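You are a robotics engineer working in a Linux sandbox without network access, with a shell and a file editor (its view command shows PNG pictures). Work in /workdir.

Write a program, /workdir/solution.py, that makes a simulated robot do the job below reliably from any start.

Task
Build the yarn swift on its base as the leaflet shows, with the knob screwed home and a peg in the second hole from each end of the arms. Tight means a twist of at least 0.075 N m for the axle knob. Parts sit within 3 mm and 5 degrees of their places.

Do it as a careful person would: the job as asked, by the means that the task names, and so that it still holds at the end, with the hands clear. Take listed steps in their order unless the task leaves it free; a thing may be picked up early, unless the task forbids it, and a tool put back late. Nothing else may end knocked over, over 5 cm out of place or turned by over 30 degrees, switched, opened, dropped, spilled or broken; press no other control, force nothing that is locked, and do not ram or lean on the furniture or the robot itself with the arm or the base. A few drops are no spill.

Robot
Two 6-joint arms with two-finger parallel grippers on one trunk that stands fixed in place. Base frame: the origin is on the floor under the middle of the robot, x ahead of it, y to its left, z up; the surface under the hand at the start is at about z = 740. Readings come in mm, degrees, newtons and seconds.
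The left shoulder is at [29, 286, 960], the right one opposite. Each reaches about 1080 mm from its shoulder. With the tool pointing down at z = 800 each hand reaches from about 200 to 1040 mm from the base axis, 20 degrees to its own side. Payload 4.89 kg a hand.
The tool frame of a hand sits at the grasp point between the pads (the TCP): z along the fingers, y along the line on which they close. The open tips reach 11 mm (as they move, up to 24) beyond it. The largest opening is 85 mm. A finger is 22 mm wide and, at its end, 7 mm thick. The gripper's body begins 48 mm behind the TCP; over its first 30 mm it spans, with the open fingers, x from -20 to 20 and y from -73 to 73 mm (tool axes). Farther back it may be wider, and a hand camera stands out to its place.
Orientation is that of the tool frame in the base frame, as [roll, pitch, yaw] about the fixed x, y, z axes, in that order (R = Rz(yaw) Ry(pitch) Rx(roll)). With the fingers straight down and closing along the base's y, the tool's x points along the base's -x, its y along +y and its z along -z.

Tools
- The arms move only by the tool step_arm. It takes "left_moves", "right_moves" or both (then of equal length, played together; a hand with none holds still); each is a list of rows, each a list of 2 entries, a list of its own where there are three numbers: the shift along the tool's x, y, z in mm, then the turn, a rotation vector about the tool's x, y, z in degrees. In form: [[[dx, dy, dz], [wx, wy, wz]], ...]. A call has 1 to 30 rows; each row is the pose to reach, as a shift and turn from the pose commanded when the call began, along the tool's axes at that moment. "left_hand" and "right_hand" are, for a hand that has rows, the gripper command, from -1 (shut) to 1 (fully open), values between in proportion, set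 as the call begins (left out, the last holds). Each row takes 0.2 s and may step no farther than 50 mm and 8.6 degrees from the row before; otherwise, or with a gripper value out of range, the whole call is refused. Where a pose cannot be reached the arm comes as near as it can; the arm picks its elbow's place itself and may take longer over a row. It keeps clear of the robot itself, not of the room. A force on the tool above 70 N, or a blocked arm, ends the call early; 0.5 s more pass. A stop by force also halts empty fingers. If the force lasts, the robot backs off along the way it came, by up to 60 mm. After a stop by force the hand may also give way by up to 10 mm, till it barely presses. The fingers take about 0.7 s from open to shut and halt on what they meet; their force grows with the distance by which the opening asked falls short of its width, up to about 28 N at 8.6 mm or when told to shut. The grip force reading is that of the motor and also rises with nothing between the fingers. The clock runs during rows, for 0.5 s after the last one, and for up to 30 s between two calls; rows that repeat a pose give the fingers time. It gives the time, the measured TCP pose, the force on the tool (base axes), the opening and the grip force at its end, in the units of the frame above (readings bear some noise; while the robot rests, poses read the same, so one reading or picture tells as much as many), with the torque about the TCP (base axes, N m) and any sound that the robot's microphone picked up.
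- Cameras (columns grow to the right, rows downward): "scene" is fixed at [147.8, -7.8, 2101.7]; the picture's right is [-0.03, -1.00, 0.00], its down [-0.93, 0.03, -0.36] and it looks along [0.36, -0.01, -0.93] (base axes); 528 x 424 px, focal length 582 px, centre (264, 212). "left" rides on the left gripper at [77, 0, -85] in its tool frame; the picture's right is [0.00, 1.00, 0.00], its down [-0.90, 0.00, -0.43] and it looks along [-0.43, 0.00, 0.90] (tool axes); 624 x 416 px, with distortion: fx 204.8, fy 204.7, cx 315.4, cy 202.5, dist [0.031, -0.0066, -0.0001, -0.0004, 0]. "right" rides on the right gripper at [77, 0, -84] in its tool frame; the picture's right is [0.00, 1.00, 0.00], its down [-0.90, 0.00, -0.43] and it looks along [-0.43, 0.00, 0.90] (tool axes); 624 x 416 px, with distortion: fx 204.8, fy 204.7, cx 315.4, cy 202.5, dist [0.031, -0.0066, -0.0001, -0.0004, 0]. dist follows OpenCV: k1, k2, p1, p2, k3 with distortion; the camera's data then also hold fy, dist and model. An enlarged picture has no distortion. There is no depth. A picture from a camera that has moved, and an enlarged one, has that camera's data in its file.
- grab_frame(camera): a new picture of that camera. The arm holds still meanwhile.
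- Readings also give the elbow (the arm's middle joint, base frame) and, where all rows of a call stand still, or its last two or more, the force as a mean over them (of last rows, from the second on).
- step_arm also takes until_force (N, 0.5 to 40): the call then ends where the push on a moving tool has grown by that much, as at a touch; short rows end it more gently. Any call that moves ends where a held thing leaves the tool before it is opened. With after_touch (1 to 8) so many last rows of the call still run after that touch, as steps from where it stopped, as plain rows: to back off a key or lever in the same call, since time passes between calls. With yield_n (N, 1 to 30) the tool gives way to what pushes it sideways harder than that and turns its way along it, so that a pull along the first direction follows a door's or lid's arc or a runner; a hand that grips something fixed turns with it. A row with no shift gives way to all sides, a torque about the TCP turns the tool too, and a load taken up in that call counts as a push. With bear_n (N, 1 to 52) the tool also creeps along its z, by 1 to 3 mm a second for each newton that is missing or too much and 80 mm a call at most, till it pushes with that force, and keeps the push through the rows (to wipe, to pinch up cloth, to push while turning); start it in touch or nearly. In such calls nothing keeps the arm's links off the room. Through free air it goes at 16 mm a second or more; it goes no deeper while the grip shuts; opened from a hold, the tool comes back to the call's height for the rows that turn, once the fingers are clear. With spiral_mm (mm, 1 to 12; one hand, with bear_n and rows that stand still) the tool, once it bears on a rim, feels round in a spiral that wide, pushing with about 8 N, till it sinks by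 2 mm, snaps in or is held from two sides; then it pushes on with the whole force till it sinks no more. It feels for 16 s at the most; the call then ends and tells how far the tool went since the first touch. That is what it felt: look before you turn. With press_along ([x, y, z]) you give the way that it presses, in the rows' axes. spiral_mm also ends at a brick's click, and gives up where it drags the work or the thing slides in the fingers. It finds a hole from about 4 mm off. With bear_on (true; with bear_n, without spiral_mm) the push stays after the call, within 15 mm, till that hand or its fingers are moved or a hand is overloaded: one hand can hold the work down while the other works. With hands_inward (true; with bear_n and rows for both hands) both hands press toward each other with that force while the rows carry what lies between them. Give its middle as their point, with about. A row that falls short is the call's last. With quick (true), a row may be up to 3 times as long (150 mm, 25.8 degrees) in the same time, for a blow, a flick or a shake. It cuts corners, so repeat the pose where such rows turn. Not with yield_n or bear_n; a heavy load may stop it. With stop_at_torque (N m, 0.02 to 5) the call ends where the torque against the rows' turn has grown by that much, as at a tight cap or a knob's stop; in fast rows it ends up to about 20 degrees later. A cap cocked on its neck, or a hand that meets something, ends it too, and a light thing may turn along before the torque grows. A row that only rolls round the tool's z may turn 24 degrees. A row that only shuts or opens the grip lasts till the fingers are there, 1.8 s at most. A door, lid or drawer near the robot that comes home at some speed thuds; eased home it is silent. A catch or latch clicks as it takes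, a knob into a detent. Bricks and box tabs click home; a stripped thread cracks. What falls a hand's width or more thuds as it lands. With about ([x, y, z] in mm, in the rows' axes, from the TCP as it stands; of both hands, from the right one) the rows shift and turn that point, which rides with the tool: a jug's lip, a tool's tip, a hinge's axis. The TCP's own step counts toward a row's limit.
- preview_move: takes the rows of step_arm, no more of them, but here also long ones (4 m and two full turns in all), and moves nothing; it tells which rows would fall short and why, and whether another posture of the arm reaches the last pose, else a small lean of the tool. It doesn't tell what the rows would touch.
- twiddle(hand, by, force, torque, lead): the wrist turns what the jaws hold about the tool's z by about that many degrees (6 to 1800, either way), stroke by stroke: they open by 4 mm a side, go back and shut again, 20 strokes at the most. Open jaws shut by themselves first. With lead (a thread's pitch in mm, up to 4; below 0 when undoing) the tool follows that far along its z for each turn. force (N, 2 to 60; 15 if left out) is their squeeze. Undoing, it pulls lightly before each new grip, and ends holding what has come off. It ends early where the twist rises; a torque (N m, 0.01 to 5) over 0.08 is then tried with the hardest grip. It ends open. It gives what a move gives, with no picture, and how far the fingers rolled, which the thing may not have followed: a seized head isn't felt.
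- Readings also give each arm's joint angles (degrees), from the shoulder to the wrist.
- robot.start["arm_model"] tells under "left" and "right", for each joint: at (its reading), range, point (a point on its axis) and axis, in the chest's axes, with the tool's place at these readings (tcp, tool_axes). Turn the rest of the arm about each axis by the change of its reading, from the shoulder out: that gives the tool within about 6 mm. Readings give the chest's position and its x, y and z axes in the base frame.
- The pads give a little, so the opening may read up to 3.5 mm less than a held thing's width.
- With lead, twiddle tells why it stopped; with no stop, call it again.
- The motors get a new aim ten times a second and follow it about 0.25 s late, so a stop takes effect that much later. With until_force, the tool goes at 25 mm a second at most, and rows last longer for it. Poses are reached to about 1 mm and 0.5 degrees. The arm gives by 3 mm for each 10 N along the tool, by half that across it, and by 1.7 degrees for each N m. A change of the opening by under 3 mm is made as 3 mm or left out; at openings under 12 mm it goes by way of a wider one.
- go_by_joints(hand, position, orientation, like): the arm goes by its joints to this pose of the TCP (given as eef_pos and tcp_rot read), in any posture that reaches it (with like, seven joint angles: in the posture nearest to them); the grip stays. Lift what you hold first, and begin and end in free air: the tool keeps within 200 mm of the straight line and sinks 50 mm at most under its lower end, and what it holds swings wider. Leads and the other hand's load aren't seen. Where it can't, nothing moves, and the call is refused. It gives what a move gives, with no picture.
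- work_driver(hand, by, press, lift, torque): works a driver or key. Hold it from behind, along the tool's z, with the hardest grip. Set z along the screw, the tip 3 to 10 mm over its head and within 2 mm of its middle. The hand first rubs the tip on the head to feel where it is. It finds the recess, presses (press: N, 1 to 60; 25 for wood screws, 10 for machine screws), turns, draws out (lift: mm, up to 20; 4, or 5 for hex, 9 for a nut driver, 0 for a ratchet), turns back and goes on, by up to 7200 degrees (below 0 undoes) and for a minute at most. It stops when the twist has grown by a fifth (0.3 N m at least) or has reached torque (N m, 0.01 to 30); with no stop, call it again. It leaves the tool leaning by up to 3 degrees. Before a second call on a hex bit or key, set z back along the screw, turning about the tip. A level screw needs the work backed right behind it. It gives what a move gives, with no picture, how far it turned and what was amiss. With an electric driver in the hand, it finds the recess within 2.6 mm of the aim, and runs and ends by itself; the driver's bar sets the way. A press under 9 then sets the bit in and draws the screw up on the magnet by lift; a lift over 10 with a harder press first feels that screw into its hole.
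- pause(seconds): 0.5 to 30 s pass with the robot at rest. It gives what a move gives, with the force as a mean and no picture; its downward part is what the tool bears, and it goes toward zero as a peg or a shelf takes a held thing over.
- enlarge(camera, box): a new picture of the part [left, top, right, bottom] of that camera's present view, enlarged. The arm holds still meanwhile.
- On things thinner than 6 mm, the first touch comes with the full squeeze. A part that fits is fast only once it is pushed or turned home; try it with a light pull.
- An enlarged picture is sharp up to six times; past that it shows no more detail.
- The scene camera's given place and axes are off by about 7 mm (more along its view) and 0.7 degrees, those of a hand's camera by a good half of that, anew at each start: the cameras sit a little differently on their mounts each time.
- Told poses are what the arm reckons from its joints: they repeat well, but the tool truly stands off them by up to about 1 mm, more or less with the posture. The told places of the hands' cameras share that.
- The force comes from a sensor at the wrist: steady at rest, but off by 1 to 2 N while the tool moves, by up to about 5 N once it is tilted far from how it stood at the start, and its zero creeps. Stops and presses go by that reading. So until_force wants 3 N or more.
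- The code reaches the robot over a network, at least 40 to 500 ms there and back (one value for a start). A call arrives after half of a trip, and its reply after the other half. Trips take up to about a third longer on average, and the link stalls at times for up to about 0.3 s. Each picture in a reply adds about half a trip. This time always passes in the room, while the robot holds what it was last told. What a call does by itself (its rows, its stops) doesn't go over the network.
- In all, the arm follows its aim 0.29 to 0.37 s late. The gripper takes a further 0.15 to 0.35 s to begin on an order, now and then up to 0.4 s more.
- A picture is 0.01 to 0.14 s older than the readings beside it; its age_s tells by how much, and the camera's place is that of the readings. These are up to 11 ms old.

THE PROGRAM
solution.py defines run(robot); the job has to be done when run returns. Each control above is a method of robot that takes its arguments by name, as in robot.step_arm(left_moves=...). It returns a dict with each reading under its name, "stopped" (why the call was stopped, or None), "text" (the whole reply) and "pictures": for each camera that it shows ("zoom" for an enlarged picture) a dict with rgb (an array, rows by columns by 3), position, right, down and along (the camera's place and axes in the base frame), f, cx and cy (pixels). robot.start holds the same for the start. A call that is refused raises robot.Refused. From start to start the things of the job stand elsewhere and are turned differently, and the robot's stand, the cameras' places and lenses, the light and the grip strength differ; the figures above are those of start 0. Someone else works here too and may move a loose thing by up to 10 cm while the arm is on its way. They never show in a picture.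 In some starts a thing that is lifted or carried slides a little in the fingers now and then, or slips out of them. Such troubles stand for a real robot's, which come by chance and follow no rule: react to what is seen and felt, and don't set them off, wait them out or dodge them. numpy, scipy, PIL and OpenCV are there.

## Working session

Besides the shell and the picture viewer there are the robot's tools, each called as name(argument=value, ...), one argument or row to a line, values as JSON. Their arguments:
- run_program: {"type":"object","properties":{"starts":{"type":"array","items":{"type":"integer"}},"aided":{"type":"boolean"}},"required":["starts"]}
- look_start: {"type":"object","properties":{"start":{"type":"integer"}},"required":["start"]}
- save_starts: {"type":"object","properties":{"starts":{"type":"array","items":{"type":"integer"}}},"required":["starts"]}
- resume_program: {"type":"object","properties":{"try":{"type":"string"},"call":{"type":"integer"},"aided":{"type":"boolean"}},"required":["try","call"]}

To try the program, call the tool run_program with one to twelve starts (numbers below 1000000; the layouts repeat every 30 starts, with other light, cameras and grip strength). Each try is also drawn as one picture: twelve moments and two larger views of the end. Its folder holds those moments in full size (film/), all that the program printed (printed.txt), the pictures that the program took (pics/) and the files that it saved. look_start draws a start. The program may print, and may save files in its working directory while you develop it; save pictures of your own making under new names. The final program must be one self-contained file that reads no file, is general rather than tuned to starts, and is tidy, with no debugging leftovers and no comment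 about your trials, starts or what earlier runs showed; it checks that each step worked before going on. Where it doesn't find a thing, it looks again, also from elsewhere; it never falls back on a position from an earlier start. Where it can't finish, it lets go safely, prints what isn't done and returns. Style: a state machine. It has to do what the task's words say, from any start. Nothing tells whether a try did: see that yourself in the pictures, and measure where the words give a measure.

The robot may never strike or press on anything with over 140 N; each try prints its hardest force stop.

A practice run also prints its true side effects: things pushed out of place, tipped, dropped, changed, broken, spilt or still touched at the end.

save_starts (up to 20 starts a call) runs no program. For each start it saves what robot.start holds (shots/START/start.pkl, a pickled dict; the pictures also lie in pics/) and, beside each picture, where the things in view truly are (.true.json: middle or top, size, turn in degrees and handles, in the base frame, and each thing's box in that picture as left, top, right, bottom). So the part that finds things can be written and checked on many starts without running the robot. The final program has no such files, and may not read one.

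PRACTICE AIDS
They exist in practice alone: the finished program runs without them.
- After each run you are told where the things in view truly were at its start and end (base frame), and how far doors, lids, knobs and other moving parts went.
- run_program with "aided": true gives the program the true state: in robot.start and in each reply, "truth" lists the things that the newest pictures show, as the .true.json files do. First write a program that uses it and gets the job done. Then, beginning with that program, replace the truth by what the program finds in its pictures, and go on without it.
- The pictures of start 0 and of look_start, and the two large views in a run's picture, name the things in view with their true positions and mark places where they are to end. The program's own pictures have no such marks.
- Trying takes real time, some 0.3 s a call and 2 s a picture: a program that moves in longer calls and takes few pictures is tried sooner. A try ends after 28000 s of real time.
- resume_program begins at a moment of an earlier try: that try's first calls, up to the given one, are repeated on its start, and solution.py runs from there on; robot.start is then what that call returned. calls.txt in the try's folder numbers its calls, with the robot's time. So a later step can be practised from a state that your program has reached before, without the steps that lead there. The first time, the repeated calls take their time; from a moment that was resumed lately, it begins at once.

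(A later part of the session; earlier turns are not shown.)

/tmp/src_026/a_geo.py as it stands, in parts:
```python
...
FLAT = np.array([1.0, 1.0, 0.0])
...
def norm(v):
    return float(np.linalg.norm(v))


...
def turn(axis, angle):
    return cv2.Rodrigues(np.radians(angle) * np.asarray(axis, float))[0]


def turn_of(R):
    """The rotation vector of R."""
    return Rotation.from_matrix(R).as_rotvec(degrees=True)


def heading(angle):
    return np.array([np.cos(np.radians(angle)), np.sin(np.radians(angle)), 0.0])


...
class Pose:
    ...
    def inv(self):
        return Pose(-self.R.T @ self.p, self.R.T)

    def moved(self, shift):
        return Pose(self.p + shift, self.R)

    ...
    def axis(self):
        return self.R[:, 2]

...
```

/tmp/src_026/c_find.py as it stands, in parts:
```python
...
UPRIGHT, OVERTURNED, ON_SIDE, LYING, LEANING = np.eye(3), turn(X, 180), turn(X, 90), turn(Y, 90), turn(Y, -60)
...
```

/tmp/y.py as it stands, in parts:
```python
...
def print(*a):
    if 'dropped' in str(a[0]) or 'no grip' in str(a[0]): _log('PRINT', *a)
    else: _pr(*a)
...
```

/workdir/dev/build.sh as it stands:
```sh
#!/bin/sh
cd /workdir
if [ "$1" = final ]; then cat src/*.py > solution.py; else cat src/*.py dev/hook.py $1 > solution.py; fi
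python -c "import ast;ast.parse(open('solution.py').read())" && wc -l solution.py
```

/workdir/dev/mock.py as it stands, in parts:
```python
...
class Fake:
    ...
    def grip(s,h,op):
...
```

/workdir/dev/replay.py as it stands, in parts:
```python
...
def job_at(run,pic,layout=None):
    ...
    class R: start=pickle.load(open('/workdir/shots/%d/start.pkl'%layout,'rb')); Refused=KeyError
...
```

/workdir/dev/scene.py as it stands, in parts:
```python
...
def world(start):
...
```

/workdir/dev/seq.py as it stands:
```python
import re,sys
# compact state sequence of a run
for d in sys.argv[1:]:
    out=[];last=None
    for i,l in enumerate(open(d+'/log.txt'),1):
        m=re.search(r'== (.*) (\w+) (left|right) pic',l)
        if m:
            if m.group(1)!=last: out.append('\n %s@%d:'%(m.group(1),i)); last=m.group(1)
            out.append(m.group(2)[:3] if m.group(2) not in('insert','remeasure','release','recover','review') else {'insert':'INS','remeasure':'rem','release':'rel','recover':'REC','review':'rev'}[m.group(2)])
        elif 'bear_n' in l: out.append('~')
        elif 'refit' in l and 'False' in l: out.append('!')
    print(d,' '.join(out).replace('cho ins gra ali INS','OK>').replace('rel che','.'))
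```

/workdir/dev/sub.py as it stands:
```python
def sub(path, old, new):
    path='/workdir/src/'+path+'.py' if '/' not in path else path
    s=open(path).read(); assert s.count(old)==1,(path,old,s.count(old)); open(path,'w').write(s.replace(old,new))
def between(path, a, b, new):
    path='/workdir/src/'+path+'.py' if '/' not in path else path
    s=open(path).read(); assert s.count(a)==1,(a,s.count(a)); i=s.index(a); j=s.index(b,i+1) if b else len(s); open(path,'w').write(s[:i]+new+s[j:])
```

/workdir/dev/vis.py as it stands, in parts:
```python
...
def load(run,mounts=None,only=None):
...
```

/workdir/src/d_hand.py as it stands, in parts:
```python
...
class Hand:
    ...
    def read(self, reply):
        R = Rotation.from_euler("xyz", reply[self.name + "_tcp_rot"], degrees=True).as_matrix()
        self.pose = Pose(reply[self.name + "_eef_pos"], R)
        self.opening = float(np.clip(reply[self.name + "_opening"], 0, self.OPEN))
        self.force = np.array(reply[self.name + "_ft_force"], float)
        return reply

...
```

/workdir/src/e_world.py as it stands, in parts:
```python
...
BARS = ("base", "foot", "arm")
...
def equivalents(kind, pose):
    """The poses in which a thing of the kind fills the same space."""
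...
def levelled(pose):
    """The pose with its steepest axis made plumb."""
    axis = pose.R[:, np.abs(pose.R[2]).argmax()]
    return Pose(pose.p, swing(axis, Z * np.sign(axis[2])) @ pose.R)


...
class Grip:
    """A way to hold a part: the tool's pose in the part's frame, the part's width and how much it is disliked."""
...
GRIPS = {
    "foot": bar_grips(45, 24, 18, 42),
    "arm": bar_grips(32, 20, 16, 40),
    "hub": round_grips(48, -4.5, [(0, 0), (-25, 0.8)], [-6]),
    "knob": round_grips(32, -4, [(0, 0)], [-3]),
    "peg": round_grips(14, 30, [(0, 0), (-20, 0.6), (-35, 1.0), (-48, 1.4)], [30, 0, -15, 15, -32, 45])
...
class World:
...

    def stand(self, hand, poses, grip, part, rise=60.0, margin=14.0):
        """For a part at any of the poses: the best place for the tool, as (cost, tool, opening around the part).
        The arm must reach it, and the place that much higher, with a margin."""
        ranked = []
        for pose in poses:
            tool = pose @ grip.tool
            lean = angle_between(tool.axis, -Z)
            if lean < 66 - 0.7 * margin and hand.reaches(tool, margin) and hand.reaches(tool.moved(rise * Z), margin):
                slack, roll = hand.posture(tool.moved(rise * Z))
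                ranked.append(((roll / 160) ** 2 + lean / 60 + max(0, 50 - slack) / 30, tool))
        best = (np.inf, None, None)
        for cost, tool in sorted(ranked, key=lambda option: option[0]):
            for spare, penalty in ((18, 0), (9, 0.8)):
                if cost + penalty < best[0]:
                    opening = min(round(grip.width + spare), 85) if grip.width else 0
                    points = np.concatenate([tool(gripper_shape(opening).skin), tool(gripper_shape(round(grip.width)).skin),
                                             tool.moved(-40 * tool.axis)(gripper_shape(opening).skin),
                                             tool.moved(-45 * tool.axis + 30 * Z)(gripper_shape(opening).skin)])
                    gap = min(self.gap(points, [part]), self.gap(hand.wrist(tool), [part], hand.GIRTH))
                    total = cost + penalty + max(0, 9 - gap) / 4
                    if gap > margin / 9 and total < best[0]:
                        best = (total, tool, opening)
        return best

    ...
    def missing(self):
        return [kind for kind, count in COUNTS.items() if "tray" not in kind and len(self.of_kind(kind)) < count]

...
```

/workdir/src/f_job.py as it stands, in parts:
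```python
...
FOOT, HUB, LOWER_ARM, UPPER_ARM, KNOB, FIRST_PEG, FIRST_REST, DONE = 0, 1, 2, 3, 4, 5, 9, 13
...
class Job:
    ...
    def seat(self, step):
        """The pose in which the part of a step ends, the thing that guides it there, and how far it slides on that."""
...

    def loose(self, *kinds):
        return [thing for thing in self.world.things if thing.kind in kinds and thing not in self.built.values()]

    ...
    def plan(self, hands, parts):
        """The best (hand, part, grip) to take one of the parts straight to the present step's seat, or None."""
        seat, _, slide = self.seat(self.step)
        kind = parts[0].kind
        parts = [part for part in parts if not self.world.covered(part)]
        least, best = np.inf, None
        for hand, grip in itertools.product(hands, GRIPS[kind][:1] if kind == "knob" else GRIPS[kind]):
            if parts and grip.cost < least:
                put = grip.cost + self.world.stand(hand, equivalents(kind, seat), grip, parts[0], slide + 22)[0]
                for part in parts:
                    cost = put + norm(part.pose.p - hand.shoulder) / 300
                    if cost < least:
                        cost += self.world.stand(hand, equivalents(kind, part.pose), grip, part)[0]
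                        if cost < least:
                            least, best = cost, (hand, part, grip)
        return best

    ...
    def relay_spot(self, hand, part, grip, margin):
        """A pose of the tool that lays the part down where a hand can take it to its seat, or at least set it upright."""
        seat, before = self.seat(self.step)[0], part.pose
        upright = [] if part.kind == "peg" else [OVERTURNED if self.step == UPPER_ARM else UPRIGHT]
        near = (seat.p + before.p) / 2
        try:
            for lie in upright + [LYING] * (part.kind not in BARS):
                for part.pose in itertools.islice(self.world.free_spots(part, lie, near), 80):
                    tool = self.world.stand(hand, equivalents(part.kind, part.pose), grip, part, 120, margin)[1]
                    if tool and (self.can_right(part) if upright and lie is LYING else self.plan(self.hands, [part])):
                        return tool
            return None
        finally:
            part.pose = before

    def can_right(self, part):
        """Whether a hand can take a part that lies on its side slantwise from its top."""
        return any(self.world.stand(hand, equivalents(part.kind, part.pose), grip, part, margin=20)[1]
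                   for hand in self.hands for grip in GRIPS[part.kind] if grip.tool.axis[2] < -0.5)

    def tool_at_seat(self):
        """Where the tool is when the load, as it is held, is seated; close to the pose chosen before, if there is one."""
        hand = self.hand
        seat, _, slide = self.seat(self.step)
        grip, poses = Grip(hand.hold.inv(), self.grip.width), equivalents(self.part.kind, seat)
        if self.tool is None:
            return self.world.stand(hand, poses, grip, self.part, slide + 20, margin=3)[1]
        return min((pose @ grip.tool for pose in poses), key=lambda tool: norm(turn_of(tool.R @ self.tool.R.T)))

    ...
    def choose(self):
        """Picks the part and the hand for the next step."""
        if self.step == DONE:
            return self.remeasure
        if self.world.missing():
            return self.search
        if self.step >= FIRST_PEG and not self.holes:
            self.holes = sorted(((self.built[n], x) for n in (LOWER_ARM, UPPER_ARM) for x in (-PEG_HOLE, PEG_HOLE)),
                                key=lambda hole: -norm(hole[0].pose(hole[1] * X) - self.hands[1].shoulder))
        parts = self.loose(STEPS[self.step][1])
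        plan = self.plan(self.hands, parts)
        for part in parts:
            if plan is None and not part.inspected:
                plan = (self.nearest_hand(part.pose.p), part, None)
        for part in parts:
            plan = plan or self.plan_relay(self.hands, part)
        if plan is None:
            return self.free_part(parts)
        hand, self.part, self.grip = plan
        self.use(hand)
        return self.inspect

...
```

```bash
cd /workdir && tail -c +22001 src/f_job.py
```

```text
rn_arms if self.swivel else self.push
        raise Trouble("no hand gets at the part")

    def push(self):
        """Pushes out a part that the fingers cannot get round. It and the parts that it meets are then looked for."""
        hand, tool, shift, after = self.shove
        self.use(hand)
        self.travel(tool.moved(45 * Z), 0)
        hand.set_opening(0)
        if not hand.follow([tool, tool], 5, until_force=5):
            hand.follow([tool.moved(shift)], 3, until_force=12)
        hand.move([hand.aim.moved(45 * Z)], 10)
        self.forget([self.part, *self.neighbours(after)])
        return self.search

    def inspect(self):
        """Measures the part from close by and settles on the grip."""
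        part = self.part
        views = self.look_at(part)
        if not self.refit(part, views, guesses=tipped(part)):
            self.forget([part])
            return self.search
        part.inspected = True
        if part.kind == "knob" and norm((part.pose.p - self.base.pose.p)[:2]) < 4:
            return self.reach_knob
        plan = self.plan([self.hand], [part])
        self.relay = plan is None and self.plan(self.hands, self.loose(part.kind)) is None
        if self.relay:
            plan = self.plan_relay([self.hand], part)
        if plan is None:
            return self.choose
        self.grip = plan[2]
        return self.grasp

    def enclose(self, tool, opening):
        """Brings the open fingers round the part, after a last look. Tells whether it was still there."""
        hand, part, before = self.hand, self.part, self.part.pose
        self.travel(tool.moved(-45 * tool.axis), opening)
        if not self.refit(part, [hand.photo(part.skin)], [3, 3, 0.3, 0.3, 0.3, 2], 3.0) or norm(part.pose.p - before.p) > 2.5:
            return False
        tool = tool.moved((part.pose(before.local(tool.p)) - tool.p) * FLAT)
        if hand.follow([tool.moved(-35 * tool.axis), tool, tool], 5, until_force=7):
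            raise Trouble("the fingers met something on the way down")
        return True

    def grasp(self):
        """Takes the part and lifts it."""
        hand, part, grip = self.hand, self.part, self.grip
        _, tool, opening = self.world.stand(hand, equivalents(part.kind, part.pose), grip, part)
        if not self.enclose(tool, opening):
            return self.inspect
        hand.take(part, grip.width)
        on_guide = norm((part.pose.p - self.seat(self.step)[0].p)[:2]) < 5
        hand.move([hand.aim.moved((self.seat(self.step)[2] + 15 if on_guide else 50) * Z)], 10)
        self.measure_hold()
        if self.wrong_face(part, grip.tool):
            return self.hand_over
        return self.set_down if self.relay else self.align

    def hand_over(self):
        """Passes a bar to the other hand, which takes it by the next face round: a quarter turn toward its right side up."""
        giver, taker, part = self.hand, self.other_hand, self.part
        held, top = giver.hold.inv(), -1 if self.step == UPPER_ARM else 1
        place = self.base.pose.p - 90 * X + 190 * Z
        options = []
        for grip, end in itertools.product(GRIPS[part.kind], (UPRIGHT, turn(Z, 180))):
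            tool = Pose(R=end) @ grip.tool
            if abs(tool.axis[0]) < 0.1 and abs(tool.axis @ held.axis) < 0.3 and abs(tool.p[0] - held.p[0]) > 78:
                lie = swing((tool.axis + held.axis) * [0, 1, 1], -Z)
                for pose in (Pose(place, turn(Z, yaw) @ lie) for yaw in range(0, 360, 15)):
                    stances = ((giver, pose @ held), (taker, pose @ tool))
                    if all(hand.reaches(stance, 25) and stance.axis[1] * hand.side < -0.45 for hand, stance in stances):
                        strain = sum((hand.posture(stance)[1] / 160) ** 2 for hand, stance in stances)
                        options.append((9 * top * tool.axis[2] + grip.cost + strain, pose, Grip(tool, grip.width)))
        if not options:
            raise Trouble("the hands cannot meet")
        _, pose, grip = min(options, key=lambda option: option[0])
        self.travel(pose @ held)
        self.measure_hold()
        part.pose, self.helper = giver.pose @ giver.hold, taker
        tool = part.pose @ grip.tool
        self.travel(tool.moved(-70 * tool.axis), grip.width + 26, taker)
        if taker.follow([tool, tool], 6, until_force=8):
            raise Trouble("the other hand does not get round the part")
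        taker.take(part, grip.width)
        self.hand, self.helper, self.grip = taker, giver, grip
        self.dismiss_helper()
        self.measure_hold()
        return self.hand_over if self.wrong_face(part, grip.tool) else self.align

    def set_down(self):
        """Lays the load on a free spot, to take it again."""
        hand, part = self.hand, self.part
        tool = self.relay_spot(hand, part, Grip(hand.hold.inv(), self.grip.width), 4)
        if tool is None:
            spot = next(self.world.free_spots(part, levelled(hand.pose @ hand.hold).R, hand.pose.p), None)
            if spot is None:
                raise NoWay("there is no room to lay the part down")
            tool = spot @ hand.hold.inv()
        self.travel(tool.moved(25 * Z))
        self.lower_load()
        return self.choose

    def lower_load(self):
        """Lowers the load until it touches something, and lets go of it."""
        hand, part = self.hand, self.part
        drop = (hand.pose @ hand.hold)(part.shape.skin)[:, 2].min() - self.world.table
        hand.follow([hand.aim.moved(-(drop + 8) * Z)], 4, until_force=4)
        part.pose, part.inspected = hand.pose @ hand.hold, False
        hand.let_go()

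    # ------------------------------------------------------------ states: setting a part in

    def side_view(self, over, side, points):
        """A pose a little to one side of the given one from which the points are not hidden by the loaded hand."""
        hand, right = self.hand, unit(over.R[:, 1] * FLAT)
        shifts = [side * far * right + back * np.cross(right, -Z) for far in (20, 45, 70) for back in (0, 35, -30, 60)]
        poses = [over.moved(shift) for shift in shifts if hand.reaches(over.moved(shift), 3)]
        poses.sort(key=lambda pose: norm(pose.p - over.p - side * 45 * right) / 200 - hand.sees(pose, points))
        return next((pose for pose in poses if self.world.room(hand, pose) > 8), over)

    def align(self):
        """Measures the guide from both sides of the load, then holds the load just over it."""
        hand = self.hand
        self.tool = None
        self.tool = self.tool_at_seat()
        if self.tool is None:
            return self.set_down
        seat, guide, slide = self.seat(self.step)
        over = self.tool.moved((slide + 20) * Z)
        cover = guide.skin[np.linalg.norm(guide.skin - seat.p, axis=1) < (170 if guide is self.base else 105)]
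        sides = [self.side_view(over, side, cover) for side in (-1, 1)]
        views = self.look(sorted(sides, key=lambda pose: norm(pose.p - hand.aim.p)), cover)
        guides = [guide] + [self.built[LOWER_ARM]] if self.step == UPPER_ARM else [guide]
        if not all(self.refit_built(thing, views) for thing in guides):
            return self.remeasure
        self.travel(self.tool_at_seat().moved((slide + 15) * Z))
        self.measure_hold()
        self.tool = self.tool_at_seat()
        seat = self.seat(self.step)[0]
        hand.settle_at(self.tool.moved((slide + 4) * seat.axis * np.sign(seat.axis[2])))
        return self.insert

    def insert(self):
        """Lowers the part by touch. Where it catches, it is rubbed to and fro under a light load."""
        hand = self.hand
        seat, _, slide = self.seat(self.step)
        up = seat.axis * np.sign(seat.axis[2])
        wanted = KNOB_TRAVEL if self.step == KNOB else 0.0
        line = hand.aim.moved(-(hand.pose.p[2] - self.tool.p[2]) * up)
        rubs, lowest = 0, np.inf
        while True:
            hand.follow([line.moved((wanted - 6) * up)], 4, until_force=5)
            if hand.opening < self.grip.width - 5:
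                raise Trouble("the part has left the fingers")
            short = hand.pose.p[2] - self.tool.p[2] - wanted
            rubs, lowest = 1 if short < lowest - 2 else rubs + 1, min(short, lowest)
            if short < (1.5 if rubs == 1 else 3):
                return self.screw if self.step == KNOB else self.release
            if rubs > 3:
                raise Trouble(f"the part catches {short:.0f} mm over its seat")
            centre, stroke = line.moved((short + wanted) * up), 0.5 + 1.3 * rubs
            strokes = [centre.moved(side * stroke * heading(a + 45 * rubs)) for a in (45, 135) for side in (1, -1, 0)]
            hand.follow(strokes, stroke / 2.7, bear_n=4, press_along=(-up @ hand.aim.R).tolist())

    def reach_knob(self):
        """Brings the fingers round a knob that is already on the axle."""
        self.grip = GRIPS["knob"][0]
        _, tool, opening = self.world.stand(self.hand, equivalents("knob", levelled(self.part.pose)), self.grip, self.part, 45, 3)
        if tool is None:
            self.use(self.nearest_hand(self.part.pose.p))
            return self.inspect
        return self.screw if self.enclose(tool, opening) else self.inspect

    def hold_down(self):
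        """The other hand presses on an end of the cross, leaning away from the knob, so that the swift stays as it stands."""
        helper = self.other_hand
        ends = [(bar, bar.pose([x, 0, 12])) for bar in (self.base, self.built[FOOT]) for x in (-108, 108)]
        for bar, end in sorted(ends, key=lambda option: norm(option[1] - helper.home.p) - norm(option[1] - self.hand.home.p))[:2]:
            tool = self.world.fingertips(helper, bar, end, [bearing(bar.pose.p - end) + yaw for yaw in (0, -15, 15)], -35)
            if tool:
                self.helper = helper
                self.touch(helper, tool)
                helper.follow([helper.aim] * 5, bear_n=HOLD_DOWN, bear_on=True, press_along=(-Z @ helper.aim.R).tolist())
                return

    def screw(self):
        """Turns the knob until it is tight. One that has not gone home before is first backed off."""
        hand = self.hand
        self.hold_down()
        hand.load, self.part.pose = None, self.seat(KNOB)[0]
        for by in [-360] * (self.rounds[KNOB, "check"] > 0) + [1080] * 5:
            reply = hand.read(self.robot.twiddle(hand=hand.name, by=by, force=15, torque=KNOB_TWIST, lead=KNOB_PITCH * np.sign(by)))
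            hand.aim = hand.pose
            if by > 0 and "torque" in (reply["stopped"] or ""):
                self.dismiss_helper()
                return self.release
        raise Trouble("the knob does not get tight")

    def release(self):
        self.part.pose = self.seat(self.step)[0]
        self.hand.let_go()
        return self.check

    def seated(self, step, part, views):
        """Whether the views show the part in the place of the step."""
        if not self.refit(part, views):
            return False
        seat = self.seat(step)[0]
        off, lean = part.pose.p - seat.p, angle_between(part.pose.axis, seat.axis)
        if part.kind in ("hub", "rest"):
            lean = min(lean, 180 - lean)
        skew = abs(wrap(part.pose.yaw - seat.yaw, 180)) if part.kind in BARS else 0
        return norm(off[:2]) < 6 and abs(off[2]) < 2.5 and lean < 4 and skew < 10

    def check(self):
        """Looks whether the part sits where it belongs."""
        step = self.step
        if not self.seated(step, self.part, self.look_at(self.part)):
            raise Trouble("the part is not seen in its place")
        self.built[step] = self.part
        return self.remeasure if step == KNOB else self.choose

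    # ------------------------------------------------------------ states: the end, and setbacks

    def review(self):
        """Turns the arms as the leaflet shows them if they have drifted, goes over the small parts and leaves the swift."""
        self.swivel = wrap(self.base.pose.yaw + ARM_ANGLE - self.built[LOWER_ARM].pose.yaw, 180)
        if abs(self.swivel) > 1.2 and self.rounds[DONE, "turn_arms"] < 3:
            return self.turn_arms
        views = self.look_around(self.base.pose.p)
        for step in range(KNOB, DONE):
            part = self.built[step]
            if not self.seated(step, part, views) and not self.seated(step, part, self.look_at(part)):
                self.part = self.built.pop(step)
                raise Trouble("the part is no longer in its place")
        self.travel(self.hand.home)
        print("The yarn swift is built.")
        return None

    def turn_arms(self):
        """Takes an arm between the knob and a peg and leads it round the axle by the swivel angle."""
        arc = [self.about_axle(angle) for angle in np.linspace(0, self.swivel, 3 + int(abs(self.swivel) / 3))]
        options = [(*self.world.stand(hand, [pose], grip, arm), hand, grip, arm)
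                   for hand in self.hands for arm in self.rotor if arm.kind == "arm"
                   for pose in equivalents("arm", arm.pose) for grip in GRIPS["arm"]]
        options.sort(key=lambda option: option[0] - abs(option[4].tool.p[0]) / 30 + (option[3] is not self.hand))
        for _, tool, opening, hand, self.grip, self.part in options:
            if tool and hand.reaches(arc[-1] @ tool.moved(45 * Z), 5):
                self.use(hand)
                if self.enclose(tool, opening):
                    hand.shut(self.grip.width)
                    hand.follow([shift @ hand.aim for shift in [*arc, arc[-1]]], 4, until_force=8)
                    hand.let_go()
                    self.swivel_model(self.swivel)
                return self.remeasure
        raise Trouble("no hand can turn the arms")

    def swivel_model(self, angle):
        for part in self.rotor:
            part.pose = self.about_axle(angle) @ part.pose

    @contextlib.contextmanager
    def arms_turned(self):
        """Supposes for a while that the arms have been turned by the swivel angle."""
        self.swivel_model(self.swivel)
        yield
        self.swivel_model(-self.swivel)

    def recover(self):
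        """Gets the hand clear and goes back to where the trouble can be seen."""
        hand, part = self.hand, self.part
        hand.read(self.robot.pause(seconds=1.5))
        hand.aim = hand.pose
        self.dismiss_helper()
        if hand.load and hand.opening > self.grip.width - 5:
            seat, _, slide = self.seat(self.step)
            depth = seat.p[2] + slide + 15 - (hand.pose @ hand.hold).p[2]
            if depth > 0:
                hand.move([hand.aim.moved(depth * Z)], 6)
            again = self.hand_over if self.wrong_face(part, hand.hold.inv()) else self.align
            return again if self.rounds[self.step, "recover"] % 3 else self.set_down
        lost = hand.load
        if lost:
            lost.pose = hand.pose @ hand.hold
        if hand.pose.p[2] < self.world.table + 200:
            hand.let_go()
        hand.load = None
        if not self.surveyed:
            return self.survey
        if lost and norm((lost.pose.p - self.seat(self.step)[0].p)[:2]) < 8 and lost.kind != "knob":
            lost.pose = self.seat(self.step)[0]
            return self.check
        if lost:
            self.forget([lost])
            return self.search
        if part:
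            part.inspected = False
        return self.remeasure

    def give_up(self):
        """Lays down what is held and takes the hand away."""
        print("Not done: " + (", ".join(STEPS[step][0] for step in range(DONE) if step not in self.built) or "the last look"))
        self.dismiss_helper()
        if self.hand.load:
            try:
                self.set_down()
            except NoWay:
                self.lower_load()
        self.travel(self.hand.home, Hand.OPEN)
        return None


def run(robot):
    Job(robot).run()
```

```bash
cd /workdir && cp -r src /tmp/src_027 && cat > /tmp/e1.py <<'EOF'
exec(open('dev/sub.py').read())
sub('e_world','''    def stand(self, hand, poses, grip, part, rise=60.0, margin=14.0):
        """For a part at any of the poses: the best place for the tool, as (cost, tool, opening around the part).
        The arm must reach it, and the place that much higher, with a margin."""''',
'''    def stand(self, hand, poses, grip, part, rise=60.0, margin=14.0, play=1.5):
        """For a part at any of the poses: the best place for the tool, as (cost, tool, opening around the part).
        The arm must reach it, and the place that much higher, with a margin; the hand must have that much play."""''')
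sub('e_world','if gap > margin / 9 and total < best[0]:','if gap > play and total < best[0]:')
sub('f_job','grip, parts[0], slide + 22)[0]','grip, parts[0], slide + 22, play=0.3)[0]')
sub('f_job','''            for lie in upright + [LYING] * (part.kind not in BARS):''',
'''            for lie in upright + [LYING] * (part.kind == "peg" or part.kind not in BARS and grip.tool.axis[2] > -0.5):''')
sub('f_job','grip, part, 120, margin)[1]','grip, part, 120, margin, margin / 9)[1]')
sub('f_job','grip, part, margin=20)[1]','grip, part, margin=20, play=2.2)[1]')
sub('f_job','''        grip, poses = Grip(hand.hold.inv(), self.grip.width), equivalents(self.part.kind, seat)
        if self.tool is None:
            return self.world.stand(hand, poses, grip, self.part, slide + 20, margin=3)[1]
        return min((pose @ grip.tool for pose in poses), key=lambda tool: norm(turn_of(tool.R @ self.tool.R.T)))''',
'''        poses = equivalents(self.part.kind, seat)
        if self.tool is None:
            centred = Grip(hand.hold.moved(-hand.hold.p * Y).inv(), self.grip.width)
            return self.world.stand(hand, poses, centred, self.part, slide + 20, margin=3, play=-1.2)[1]
        return min((pose @ hand.hold.inv() for pose in poses), key=lambda tool: norm(turn_of(tool.R @ self.tool.R.T)))''')
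sub('f_job','self.grip, self.part, 45, 3)','self.grip, self.part, 45, 3, 0.3)')
sub('f_job','''    def loose(self, *kinds):''','''    def trust_seats(self):
        """Puts the built parts at the heights of their seats, which are known better than views tell them."""
        for step, part in self.built.items():
            pose = part.pose if part.kind == "peg" else levelled(part.pose)
            part.pose = Pose(pose.p * FLAT + self.seat(step)[0].p * Z, pose.R)

    def loose(self, *kinds):''')
sub('f_job','''        if self.world.missing():
            return self.search
        if self.step >= FIRST_PEG''','''        self.trust_seats()
        if self.world.missing():
            return self.search
        if self.step >= FIRST_PEG''')
sub('f_job','''        hand = self.hand
        self.tool = None
        self.tool = self.tool_at_seat()''','''        hand = self.hand
        self.trust_seats()
        self.tool = None
        self.tool = self.tool_at_seat()''')
EOF
python /tmp/e1.py && cat dev/replay.py | head -60; python dev/seq.py runs/027_start123 runs/027_start133 | cut -c1-1500
```

```text
# exec after vis.py + scene.py: a Job with the world model of a picture of a run
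def job_at(run,pic,layout=None):
    S=pickle.load(open(glob.glob('/workdir/runs/%s/shots.pkl'%run)[0],'rb'))
    layout=int(run.split('start')[1])%30 if layout is None else layout
    class R: start=pickle.load(open('/workdir/shots/%d/start.pkl'%layout,'rb')); Refused=KeyError
    J=Job(R); W=J.world
    W.things=[Thing(k,Pose(p,Rm)) for k,p,Rm in S[pic]['world']]
    J.base=W.of_kind('base')[0]; W.table=J.base.pose.p[2]-12; J.surveyed=True
    ax=J.base.pose.p
    def near(kind,z,r): return [t for t in W.of_kind(kind) if abs(t.pose.p[2]-z)<5 and abs(norm((t.pose.p-ax)[:2])-r)<8]
    for st,(k,z) in enumerate([('foot',752),('hub',781),('arm',809),('arm',809),('knob',830)]):
        c=[t for t in near(k,z,0) if k!='arm' or (t.pose.axis[2]>0)==(st==2)]
        if c: J.built[st]=c[0]
    if 4 in J.built:
        holes=[(J.built[n],x) for n in (2,3) for x in (-130,130)]; pegs=near('peg',858,130)
        full=[(h,p) for h in holes for p in pegs if norm((h[0].pose(h[1]*X)-p.pose.p)[:2])<8]
        J.holes=[h for h,p in full]+[h for h in holes if h not in [h for h,p in full]]
        for n,(h,p) in enumerate(full): J.built[5+n]=p
        for n,(h,p) in enumerate(full):
            for r in near('rest',826,130):
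                if norm((r.pose.p-p.pose.p)[:2])<5: J.built[9+n]=r
    for t in W.things: t.inspected=True
    return J
runs/027_start123 
 cross foot@1: sur tak cho sea OK> . 
 hub@36: cho ins ! sea OK> . 
 lower arm@60: OK> ~ . 
 upper arm@79: OK> ~ . 
 knob@99: OK> scr ~ . 
 peg 1@122: rem OK> . 
 peg 2@146: OK> . 
 peg 3@163: OK> . 
 peg 4@180: OK> . 
 yarn rest 1@197: cho ins gra set cho ins gra set cho ins gra set cho ins gra set cho ins gra set cho ins gra set cho ins gra set cho ins gra set cho ins gra set cho ins gra set cho ins gra set cho ins gra set cho ins gra set cho ins gra set cho ins gra set cho ins gra set cho ins gra set cho ins gra set cho ins gra set cho ins gra set cho ins gra set cho ins gra set cho ins gra set cho ins gra set giv
runs/027_start133 
 cross foot@1: sur tak OK> . 
 hub@26: cho ins gra ali set cho ins gra ali set cho ins gra ali set cho ins gra ali set cho ins gra ali set cho ins gra ali set cho ins gra ali set cho ins gra ali set cho ins gra ali set cho ins gra ali set cho ins gra ali set cho ins gra ali set cho ins gra ali set cho ins gra ali set cho ins gra ali set cho ins gra ali set cho ins gra ali set cho ins gra ali set cho ins gra ali set cho ins gra ali set cho ins gra ali set cho ins gra ali set cho ins gra ali set cho ins gra ali set giv
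```

```bash
cd /workdir && sed -n 195,205p runs/027_start123/log.txt | cut -c1-220; cat > /tmp/t1.py <<'EOF'
import re
for f in ('vis','scene','replay'): exec(open('dev/%s.py'%f).read())
S=pickle.load(open('runs/027_start123/shots.pkl','rb'))
print(len(S))
for pic in (len(S)-3,):
    J=job_at('027_start123',pic)
    print(J.step, [ (k,np.round(v.pose.p,1)) for k,v in J.built.items()])
    J.trust_seats()
    parts=J.loose('rest')
    import itertools
    for order in itertools.permutations(range(4),1):
        k=order[0]
        pegs=[J.built[5+n] for n in range(4)]
        J.built[5],J.built[5+k]=J.built[5+k],J.built[5]
        seat,_,slide=J.seat(J.step)
        print(k, np.round(seat.p), [[round(J.world.stand(h,equivalents('rest',seat),g,parts[0],slide+22,play=0.3)[0],2) for g in GRIPS['rest'][:8]] for h in J.hands])
        J.built[5],J.built[5+k]=J.built[5+k],J.built[5]
EOF
python /tmp/t1.py
```

```text
[357 882s] == peg 4 check right pic 122
[361 886s]   refit peg True s0.76 n225 [0.76, 0.76] [ 557.2  -137.41  858.41] y2.6 ax[0. 0.] d [0.33 0.63 0.79] T[-0.8  0.6  0.4] y-80.0 t0
[361 886s] == yarn rest 1 choose right pic 124
[361 886s] == yarn rest 1 inspect right pic 124
[365 896s]   refit rest True s0.70 n375 [0.69, 0.7, 0.69, 0.7, 0.69, 0.7, 0.69, 0.7, 0.69, 0.7] [ 644.02 -356.9   755.68] y2.0 ax[-0.  0.] d [-0.68  0.28  0.18] T[-1.   0.1  0.7] y-99.0 t0
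[365 896s]   plan right rest [ 644.02 -356.9   755.68] y2.0 ax[-0.  0.] grip 2
[365 896s] == yarn rest 1 grasp right pic 126
[367 929s]   refit rest True s0.67 n171  [ 644.81 -356.75  755.59] y2.0 ax[-0. -0.] d [ 0.79  0.16 -0.09] T[-0.2  0.3  0.6] y-99.0 t0
[368 932s]   . step_arm {'until_force': 7} [655.9, -357.8, 776.4] F [1.0, -0.3, -0.8] T [0.06, 0.18, -0.07] op 55.5  
[372 939s]   hold s0.80/0.80 [-5.79  0.28 22.91] d [-0.21  0.28  0.06] [-0.01 -0.07 -0.  ] alt [-0.29  0.28  0.03] [-0.03 -1.07 -0.02] T[-0.6  0.7 -0.3] y-99.0 t0
[372 939s] == yarn rest 1 set_down right pic 128
220
9 [(0, array([651.3, -49.2, 751.3])), (1, array([650.6, -49.2, 781.4])), (2, array([651.2, -48.9, 809.5])), (3, array([650.6, -47.9, 810.6])), (4, array([650.5, -49.2, 830.1])), (5, array([ 740.7, -142.9,  858.7])), (6, array([562.4,  46.2, 858.7])), (7, array([745. ,  40.2, 859. ])), (8, array([ 557.2, -137.4,  858.4]))]
0 [ 741. -143.  826.] [[inf, inf, np.float64(2.53), np.float64(2.24), inf, inf, inf, inf], [inf, inf, np.float64(2.04), np.float64(2.16), np.float64(3.25), np.float64(2.49), inf, inf]]
1 [562.  46. 826.] [[inf, inf, np.float64(2.11), np.float64(2.1), np.float64(2.72), np.float64(2.81), inf, inf], [inf, inf, np.float64(2.19), np.float64(2.16), np.float64(3.03), np.float64(2.97), inf, inf]]
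2 [745.  40. 826.] [[inf, inf, np.float64(2.28), np.float64(2.17), np.float64(3.66), np.float64(3.05), inf, inf], [inf, inf, np.float64(2.32), np.float64(2.28), inf, inf, inf, inf]]
3 [ 557. -137.  826.] [[inf, inf, np.float64(2.09), np.float64(2.17), np.float64(2.76), np.float64(2.6), inf, inf], [inf, inf, np.float64(1.94), np.float64(1.93), np.float64(2.4), np.float64(2.49), inf, inf]]
```

```bash
cd /workdir && cat > /tmp/t1.py <<'EOF'
for f in ('vis','scene','replay'): exec(open('dev/%s.py'%f).read())
for pic in (124,130,140):
    J=job_at('027_start123',pic)
    parts=J.loose('rest')
    for snap in (0,1):
        if snap: J.trust_seats()
        out=[]
        for k in range(4):
            J.built[5],J.built[5+k]=J.built[5+k],J.built[5]
            seat,_,slide=J.seat(J.step)
            out.append([[float(round(J.world.stand(h,equivalents('rest',seat),g,parts[0],slide+22,play=0.3)[0],2)) for g in GRIPS['rest'][2:4]] for h in J.hands])
            J.built[5],J.built[5+k]=J.built[5+k],J.built[5]
        print(pic,snap,out)
# sensitivity to the peg's tilt
J=job_at('027_start123',124); J.trust_seats(); parts=J.loose('rest')
for tilt in (1,2,3,4):
    bad=0
    for k in range(4):
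        J.built[5],J.built[5+k]=J.built[5+k],J.built[5]
        peg=J.built[5]; P=peg.pose
        for a in range(0,360,45):
            peg.pose=Pose(P(-47*Z),turn(heading(a),tilt))@Pose(47*Z)
            bad+= J.plan(J.hands,parts) is None
        peg.pose=P
        J.built[5],J.built[5+k]=J.built[5+k],J.built[5]
    print(tilt,bad)
EOF
python /tmp/t1.py
```

```text
Still running in the background as job /tmp/bash_jobs.1000/2dfc707b6020 (pid 7664).
```

```bash
cd /workdir; cat /tmp/bash_jobs.1000/2dfc707b6020/stdout; ps aux --sort=-%cpu | head -5
```

```text
USER       PID %CPU %MEM    VSZ   RSS TTY      STAT START   TIME COMMAND
root         1  0.4  0.3  66076 14080 ?        S<Ll 12:22   2:59 /process_api --firecracker-init --addr 0.0.0.0:2024 --max-ws-buffer-size 32768 --block-local-connections --log-vsock-port 5002 --control-vsock-port 5001 --listen-vsock-port 2024 --tcp-readiness-only --auth-required
root      7359  0.2  0.0      0     0 ?        I    23:25   0:02 [kdamond.0]
```

```bash
cd /workdir && kill -- -$(cat /tmp/bash_jobs.1000/2dfc707b6020/pid); cat > /tmp/t1.py <<'EOF'
import time
for f in ('vis','scene','replay'): exec(open('dev/%s.py'%f).read())
for pic in (124,):
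    J=job_at('027_start123',pic)
    parts=J.loose('rest')
    for snap in (0,1):
        if snap: J.trust_seats()
        out=[]
        for k in range(4):
            J.built[5],J.built[5+k]=J.built[5+k],J.built[5]
            seat,_,slide=J.seat(J.step)
            out.append([[float(round(J.world.stand(h,equivalents('rest',seat),g,parts[0],slide+22,play=0.3)[0],2)) for g in GRIPS['rest'][2:4]] for h in J.hands])
            J.built[5],J.built[5+k]=J.built[5+k],J.built[5]
        print(pic,snap,out)
t=time.time(); print(J.plan(J.hands,parts), time.time()-t)
for tilt in (2,4):
    bad=0
    for k in (0,2):
        J.built[5],J.built[5+k]=J.built[5+k],J.built[5]
        peg=J.built[5]; P=peg.pose
        for a in range(0,360,90):
            peg.pose=Pose(P(-47*Z),turn(heading(a),tilt))@Pose(47*Z)
            seat,_,slide=J.seat(J.step)
            print(tilt,k,a,[float(round(J.world.stand(J.hands[1],equivalents('rest',seat),g,parts[0],slide+22,play=0.3)[0],2)) for g in GRIPS['rest'][2:4]])
        peg.pose=P
        J.built[5],J.built[5+k]=J.built[5+k],J.built[5]
EOF
timeout 400 python -u /tmp/t1.py
```

```text
124 0 [[[2.93, 2.62], [2.31, 2.57]], [[2.22, 2.23], [2.34, 2.31]], [[2.82, 2.78], [3.23, inf]], [[2.33, 2.48], [2.17, 2.14]]]
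124 1 [[[2.53, 2.24], [2.04, 2.16]], [[2.11, 2.1], [2.19, 2.16]], [[2.28, 2.17], [2.32, 2.28]], [[2.09, 2.17], [1.94, 1.93]]]
(<__main__.Hand object at 0x7fe9b5f90910>, <__main__.Thing object at 0x7fe9b619b020>, <__main__.Grip object at 0x7fe9b5f51bb0>) 6.115105390548706
2 0 0 [2.01, 2.04]
2 0 90 [2.13, 2.15]
2 0 180 [2.05, 2.32]
2 0 270 [1.93, 2.28]
2 2 0 [2.48, 2.29]
2 2 90 [2.57, 2.1]
2 2 180 [2.4, 2.26]
2 2 270 [2.5, 2.4]
4 0 0 [1.98, 1.93]
4 0 90 [2.35, 2.15]
4 0 180 [2.05, 2.34]
4 0 270 [1.83, 2.37]
4 2 0 [2.54, 2.31]
4 2 90 [2.43, 1.92]
4 2 180 [2.43, 2.25]
4 2 270 [2.67, 2.69]
```

```bash
cd /workdir && cat > /tmp/t1.py <<'EOF'
import time
for f in ('vis','scene','replay'): exec(open('dev/%s.py'%f).read())
for pic in (124,126):
    J=job_at('027_start123',pic)
    parts=J.loose('rest')
    print([(k,np.round(v.pose.p,1).tolist(),np.round(v.pose.axis,3).tolist()) for k,v in J.built.items()], J.world.table)
    for snap in (0,1):
      if snap: J.trust_seats()
      for play in (1.56,2.2):
        out=[]
        for k in range(4):
            J.built[5],J.built[5+k]=J.built[5+k],J.built[5]
            seat,_,slide=J.seat(J.step)
            out.append([[float(round(J.world.stand(h,equivalents('rest',seat),g,parts[0],slide+22,play=play)[0],2)) for g in GRIPS['rest'][2:4]] for h in J.hands])
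            J.built[5],J.built[5+k]=J.built[5+k],J.built[5]
        print(pic,snap,play,out)
EOF
timeout 400 python -u /tmp/t1.py; grep -n "table" runs/027_start123/log.txt | head; sed -n 122,146p runs/027_start123/log.txt | cut -c1-200
```

```text
[(0, [651.3, -49.2, 751.3], [0.001, -0.002, 1.0]), (1, [650.6, -49.2, 781.4], [-0.0, 0.0, 1.0]), (2, [651.2, -48.9, 809.5], [-0.001, 0.004, 1.0]), (3, [650.6, -47.9, 810.6], [0.007, 0.001, -1.0]), (4, [650.5, -49.2, 830.1], [-0.0, 0.0, 1.0]), (5, [740.7, -142.9, 858.7], [0.001, 0.0, 1.0]), (6, [562.4, 46.2, 858.7], [0.0, 0.001, 1.0]), (7, [745.0, 40.2, 859.0], [0.0, 0.001, 1.0]), (8, [557.2, -137.4, 858.4], [0.001, 0.0, 1.0])] 739.5047010245673
124 0 1.56 [[[3.08, 2.62], [2.31, 2.95]], [[2.22, 2.23], [2.34, 2.31]], [[inf, inf], [inf, inf]], [[2.33, 2.48], [2.17, 2.14]]]
124 0 2.2 [[[inf, inf], [2.31, 3.04]], [[2.22, 2.23], [2.34, 2.31]], [[inf, inf], [inf, inf]], [[2.33, 2.48], [2.17, 2.14]]]
124 1 1.56 [[[2.53, 2.24], [2.04, 2.16]], [[2.11, 2.1], [2.19, 2.16]], [[2.28, 2.17], [2.32, 2.28]], [[2.09, 2.17], [1.94, 1.93]]]
124 1 2.2 [[[2.53, 2.24], [2.04, 2.16]], [[2.11, 2.1], [2.19, 2.16]], [[2.28, 2.17], [2.32, 2.28]], [[2.09, 2.17], [1.94, 1.93]]]
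[(0, [651.3, -49.2, 751.3], [0.001, -0.002, 1.0]), (1, [650.6, -49.2, 781.4], [-0.0, 0.0, 1.0]), (2, [651.2, -48.9, 809.5], [-0.001, 0.004, 1.0]), (3, [650.6, -47.9, 810.6], [0.007, 0.001, -1.0]), (4, [650.5, -49.2, 830.1], [-0.0, 0.0, 1.0]), (5, [740.7, -142.9, 858.7], [0.001, 0.0, 1.0]), (6, [562.4, 46.2, 858.7], [0.0, 0.001, 1.0]), (7, [745.0, 40.2, 859.0], [0.0, 0.001, 1.0]), (8, [557.2, -137.4, 858.4], [0.001, 0.0, 1.0])] 739.5047010245673
126 0 1.56 [[[3.08, 2.62], [2.31, 2.95]], [[2.22, 2.23], [2.34, 2.31]], [[inf, inf], [inf, inf]], [[2.33, 2.48], [2.17, 2.14]]]
126 0 2.2 [[[inf, inf], [2.31, 3.04]], [[2.22, 2.23], [2.34, 2.31]], [[inf, inf], [inf, inf]], [[2.33, 2.48], [2.17, 2.14]]]
126 1 1.56 [[[2.53, 2.24], [2.04, 2.16]], [[2.11, 2.1], [2.19, 2.16]], [[2.28, 2.17], [2.32, 2.28]], [[2.09, 2.17], [1.94, 1.93]]]
126 1 2.2 [[[2.53, 2.24], [2.04, 2.16]], [[2.11, 2.1], [2.19, 2.16]], [[2.28, 2.17], [2.32, 2.28]], [[2.09, 2.17], [1.94, 1.93]]]
[248 698s] == peg 1 remeasure right pic 86
[252 703s]   refit base True s0.66 n229 [0.16, 0.35, 0.17, 0.66, 0.44, 0.47, 0.18, 0.18, 0.14, 0.15] [650.87 -48.91 751.52] y90.0 ax[-0. -0.] d [-0.43 -0.25 -0.17] T[-1.1  0.1 -0.5] y-90.0 t0
[252 703s]   refit base True s0.67 n228  [650.87 -48.91 751.5 ] y90.0 ax[-0. -0.] d [ 0.   -0.   -0.02] T[-1.1  0.1 -0.5] y-90.0 t0
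[252 703s]   refit arm True s0.54 n752 [0.54, 0.54, 0.54, 0.54, 0.16, 0.18, 0.15, 0.17, 0.16, 0.14] [650.89 -48.96 810.36] y-134.9 ax[ 0.2 -0. ]v d [-0.15  1.2   1.34] T[-1.1  0.   1.4] y-46.0 t0
[252 703s]   refit arm True s0.54 n753  [650.83 -48.97 810.49] y-134.9 ax[ 0.2 -0. ]v d [-0.06 -0.01  0.13] T[-1.2  0.   1.5] y-46.0 t0
[252 703s]   refit arm True s0.55 n933 [0.55, 0.55, 0.55, 0.55, 0.18, 0.2, 0.16, 0.2, 0.15, 0.17] [650.59 -49.43 810.14] y134.6 ax[-0.1  0.1] d [-0.61 -0.65  1.19] T[-1.4 -0.4  1.1] y-46.0 t0
[252 703s]   refit arm True s0.55 n939  [650.56 -49.4  810.17] y134.6 ax[-0.1  0.2] d [-0.03  0.03  0.03] T[-1.4 -0.4  1.2] y-46.0 t0
[252 703s] == peg 1 choose right pic 88
[252 703s] == peg 1 inspect right pic 88
[256 713s]   refit peg True s0.73 n225 [0.73, 0.7, 0.28, 0.33, 0.31, 0.36] [ 714.33 -429.66  807.33] y27.5 ax[ 0.1 -0. ] d [-0.28 -0.45  0.7 ] T[-0.7  0.3  0.3] y-93.0 t0
[256 713s]   plan right peg [ 714.33 -429.66  807.33] y27.5 ax[ 0.1 -0. ] grip 0
[256 713s] == peg 1 grasp right pic 90
[258 715s]   refit peg True s0.78 n113  [ 714.57 -429.66  807.21] y27.5 ax[ 0.1 -0. ] d [ 0.24  0.   -0.12] T[-0.4  0.3  0.2] y-93.0 t0
[259 719s]   . step_arm {'until_force': 7} [715.1, -429.5, 861.4] F [0.5, 0.5, -0.2] T [-0.07, 0.09, 0.0] op 32.0  
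[263 725s]   hold s0.75/0.75 [-0.11  0.06 54.37] d [-0.41  0.06  0.08] [ 0.26 -0.28  0.  ] alt [-0.39  0.07  0.01] [ 0.28 -0.34  0.  ] T[-0.2  0.8  0.5] y-93.0 t0
[263 725s] == peg 1 align right pic 92
[267 733s]   refit arm True s0.58 n416  [651.41 -49.35 809.44] y-135.0 ax[-0.2 -0. ]v d [ 0.58 -0.38 -1.05] T[-0.6 -0.3  0.4] y-46.0 t0
[269 736s]   hold s0.73/0.73 [-0.05  0.15 54.48] d [0.06 0.09 0.11] [-0.04  0.14  0.  ] alt [-0.01  0.08  0.25] [-0.04  0.2   0.01] T[-0.8  0.4 -0. ] y-60.0 t0
[272 741s]   settle x3 goal [743.61  42.21 933.09] miss [ 0.59 -0.21 -0.19] [-0.07  0.12  0.29] slack/roll [69.91  0.01]
[272 741s] == peg 1 insert right pic 95
[273 744s]   . step_arm {'until_force': 5} [744.3, 42.4, 907.4] F [0.5, 0.5, 2.5] T [0.05, 0.04, -0.01] op 14.0  
[273 744s] == peg 1 release right pic 95
[276 749s] == peg 1 check right pic 95
[280 753s]   refit peg True s0.77 n225 [0.78, 0.77] [743.26  41.98 858.98] y8.2 ax[0.  0.1] d [-0.07 -0.59  1.37] T[-0.7 -0.   1. ] y-59.0 t0
[280 753s] == peg 2 choose right pic 97
```

```bash
cd /workdir && dev/build.sh && (python dev/mock.py 3 1 > /tmp/m1.txt 2>&1 & python dev/mock.py 7 2 > /tmp/m2.txt 2>&1; wait); tail -n 3 /tmp/m1.txt /tmp/m2.txt | cut -c1-300
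```

```text
1922 solution.py
==> /tmp/m1.txt <==
The yarn swift is built.
3 1 cpu 88 collisions 0 unreachable 0 set_down 0 turn 1 hand_over 0 push 0

==> /tmp/m2.txt <==
The yarn swift is built.
7 2 cpu 85 collisions 0 unreachable 0 set_down 0 turn 1 hand_over 0 push 0
```

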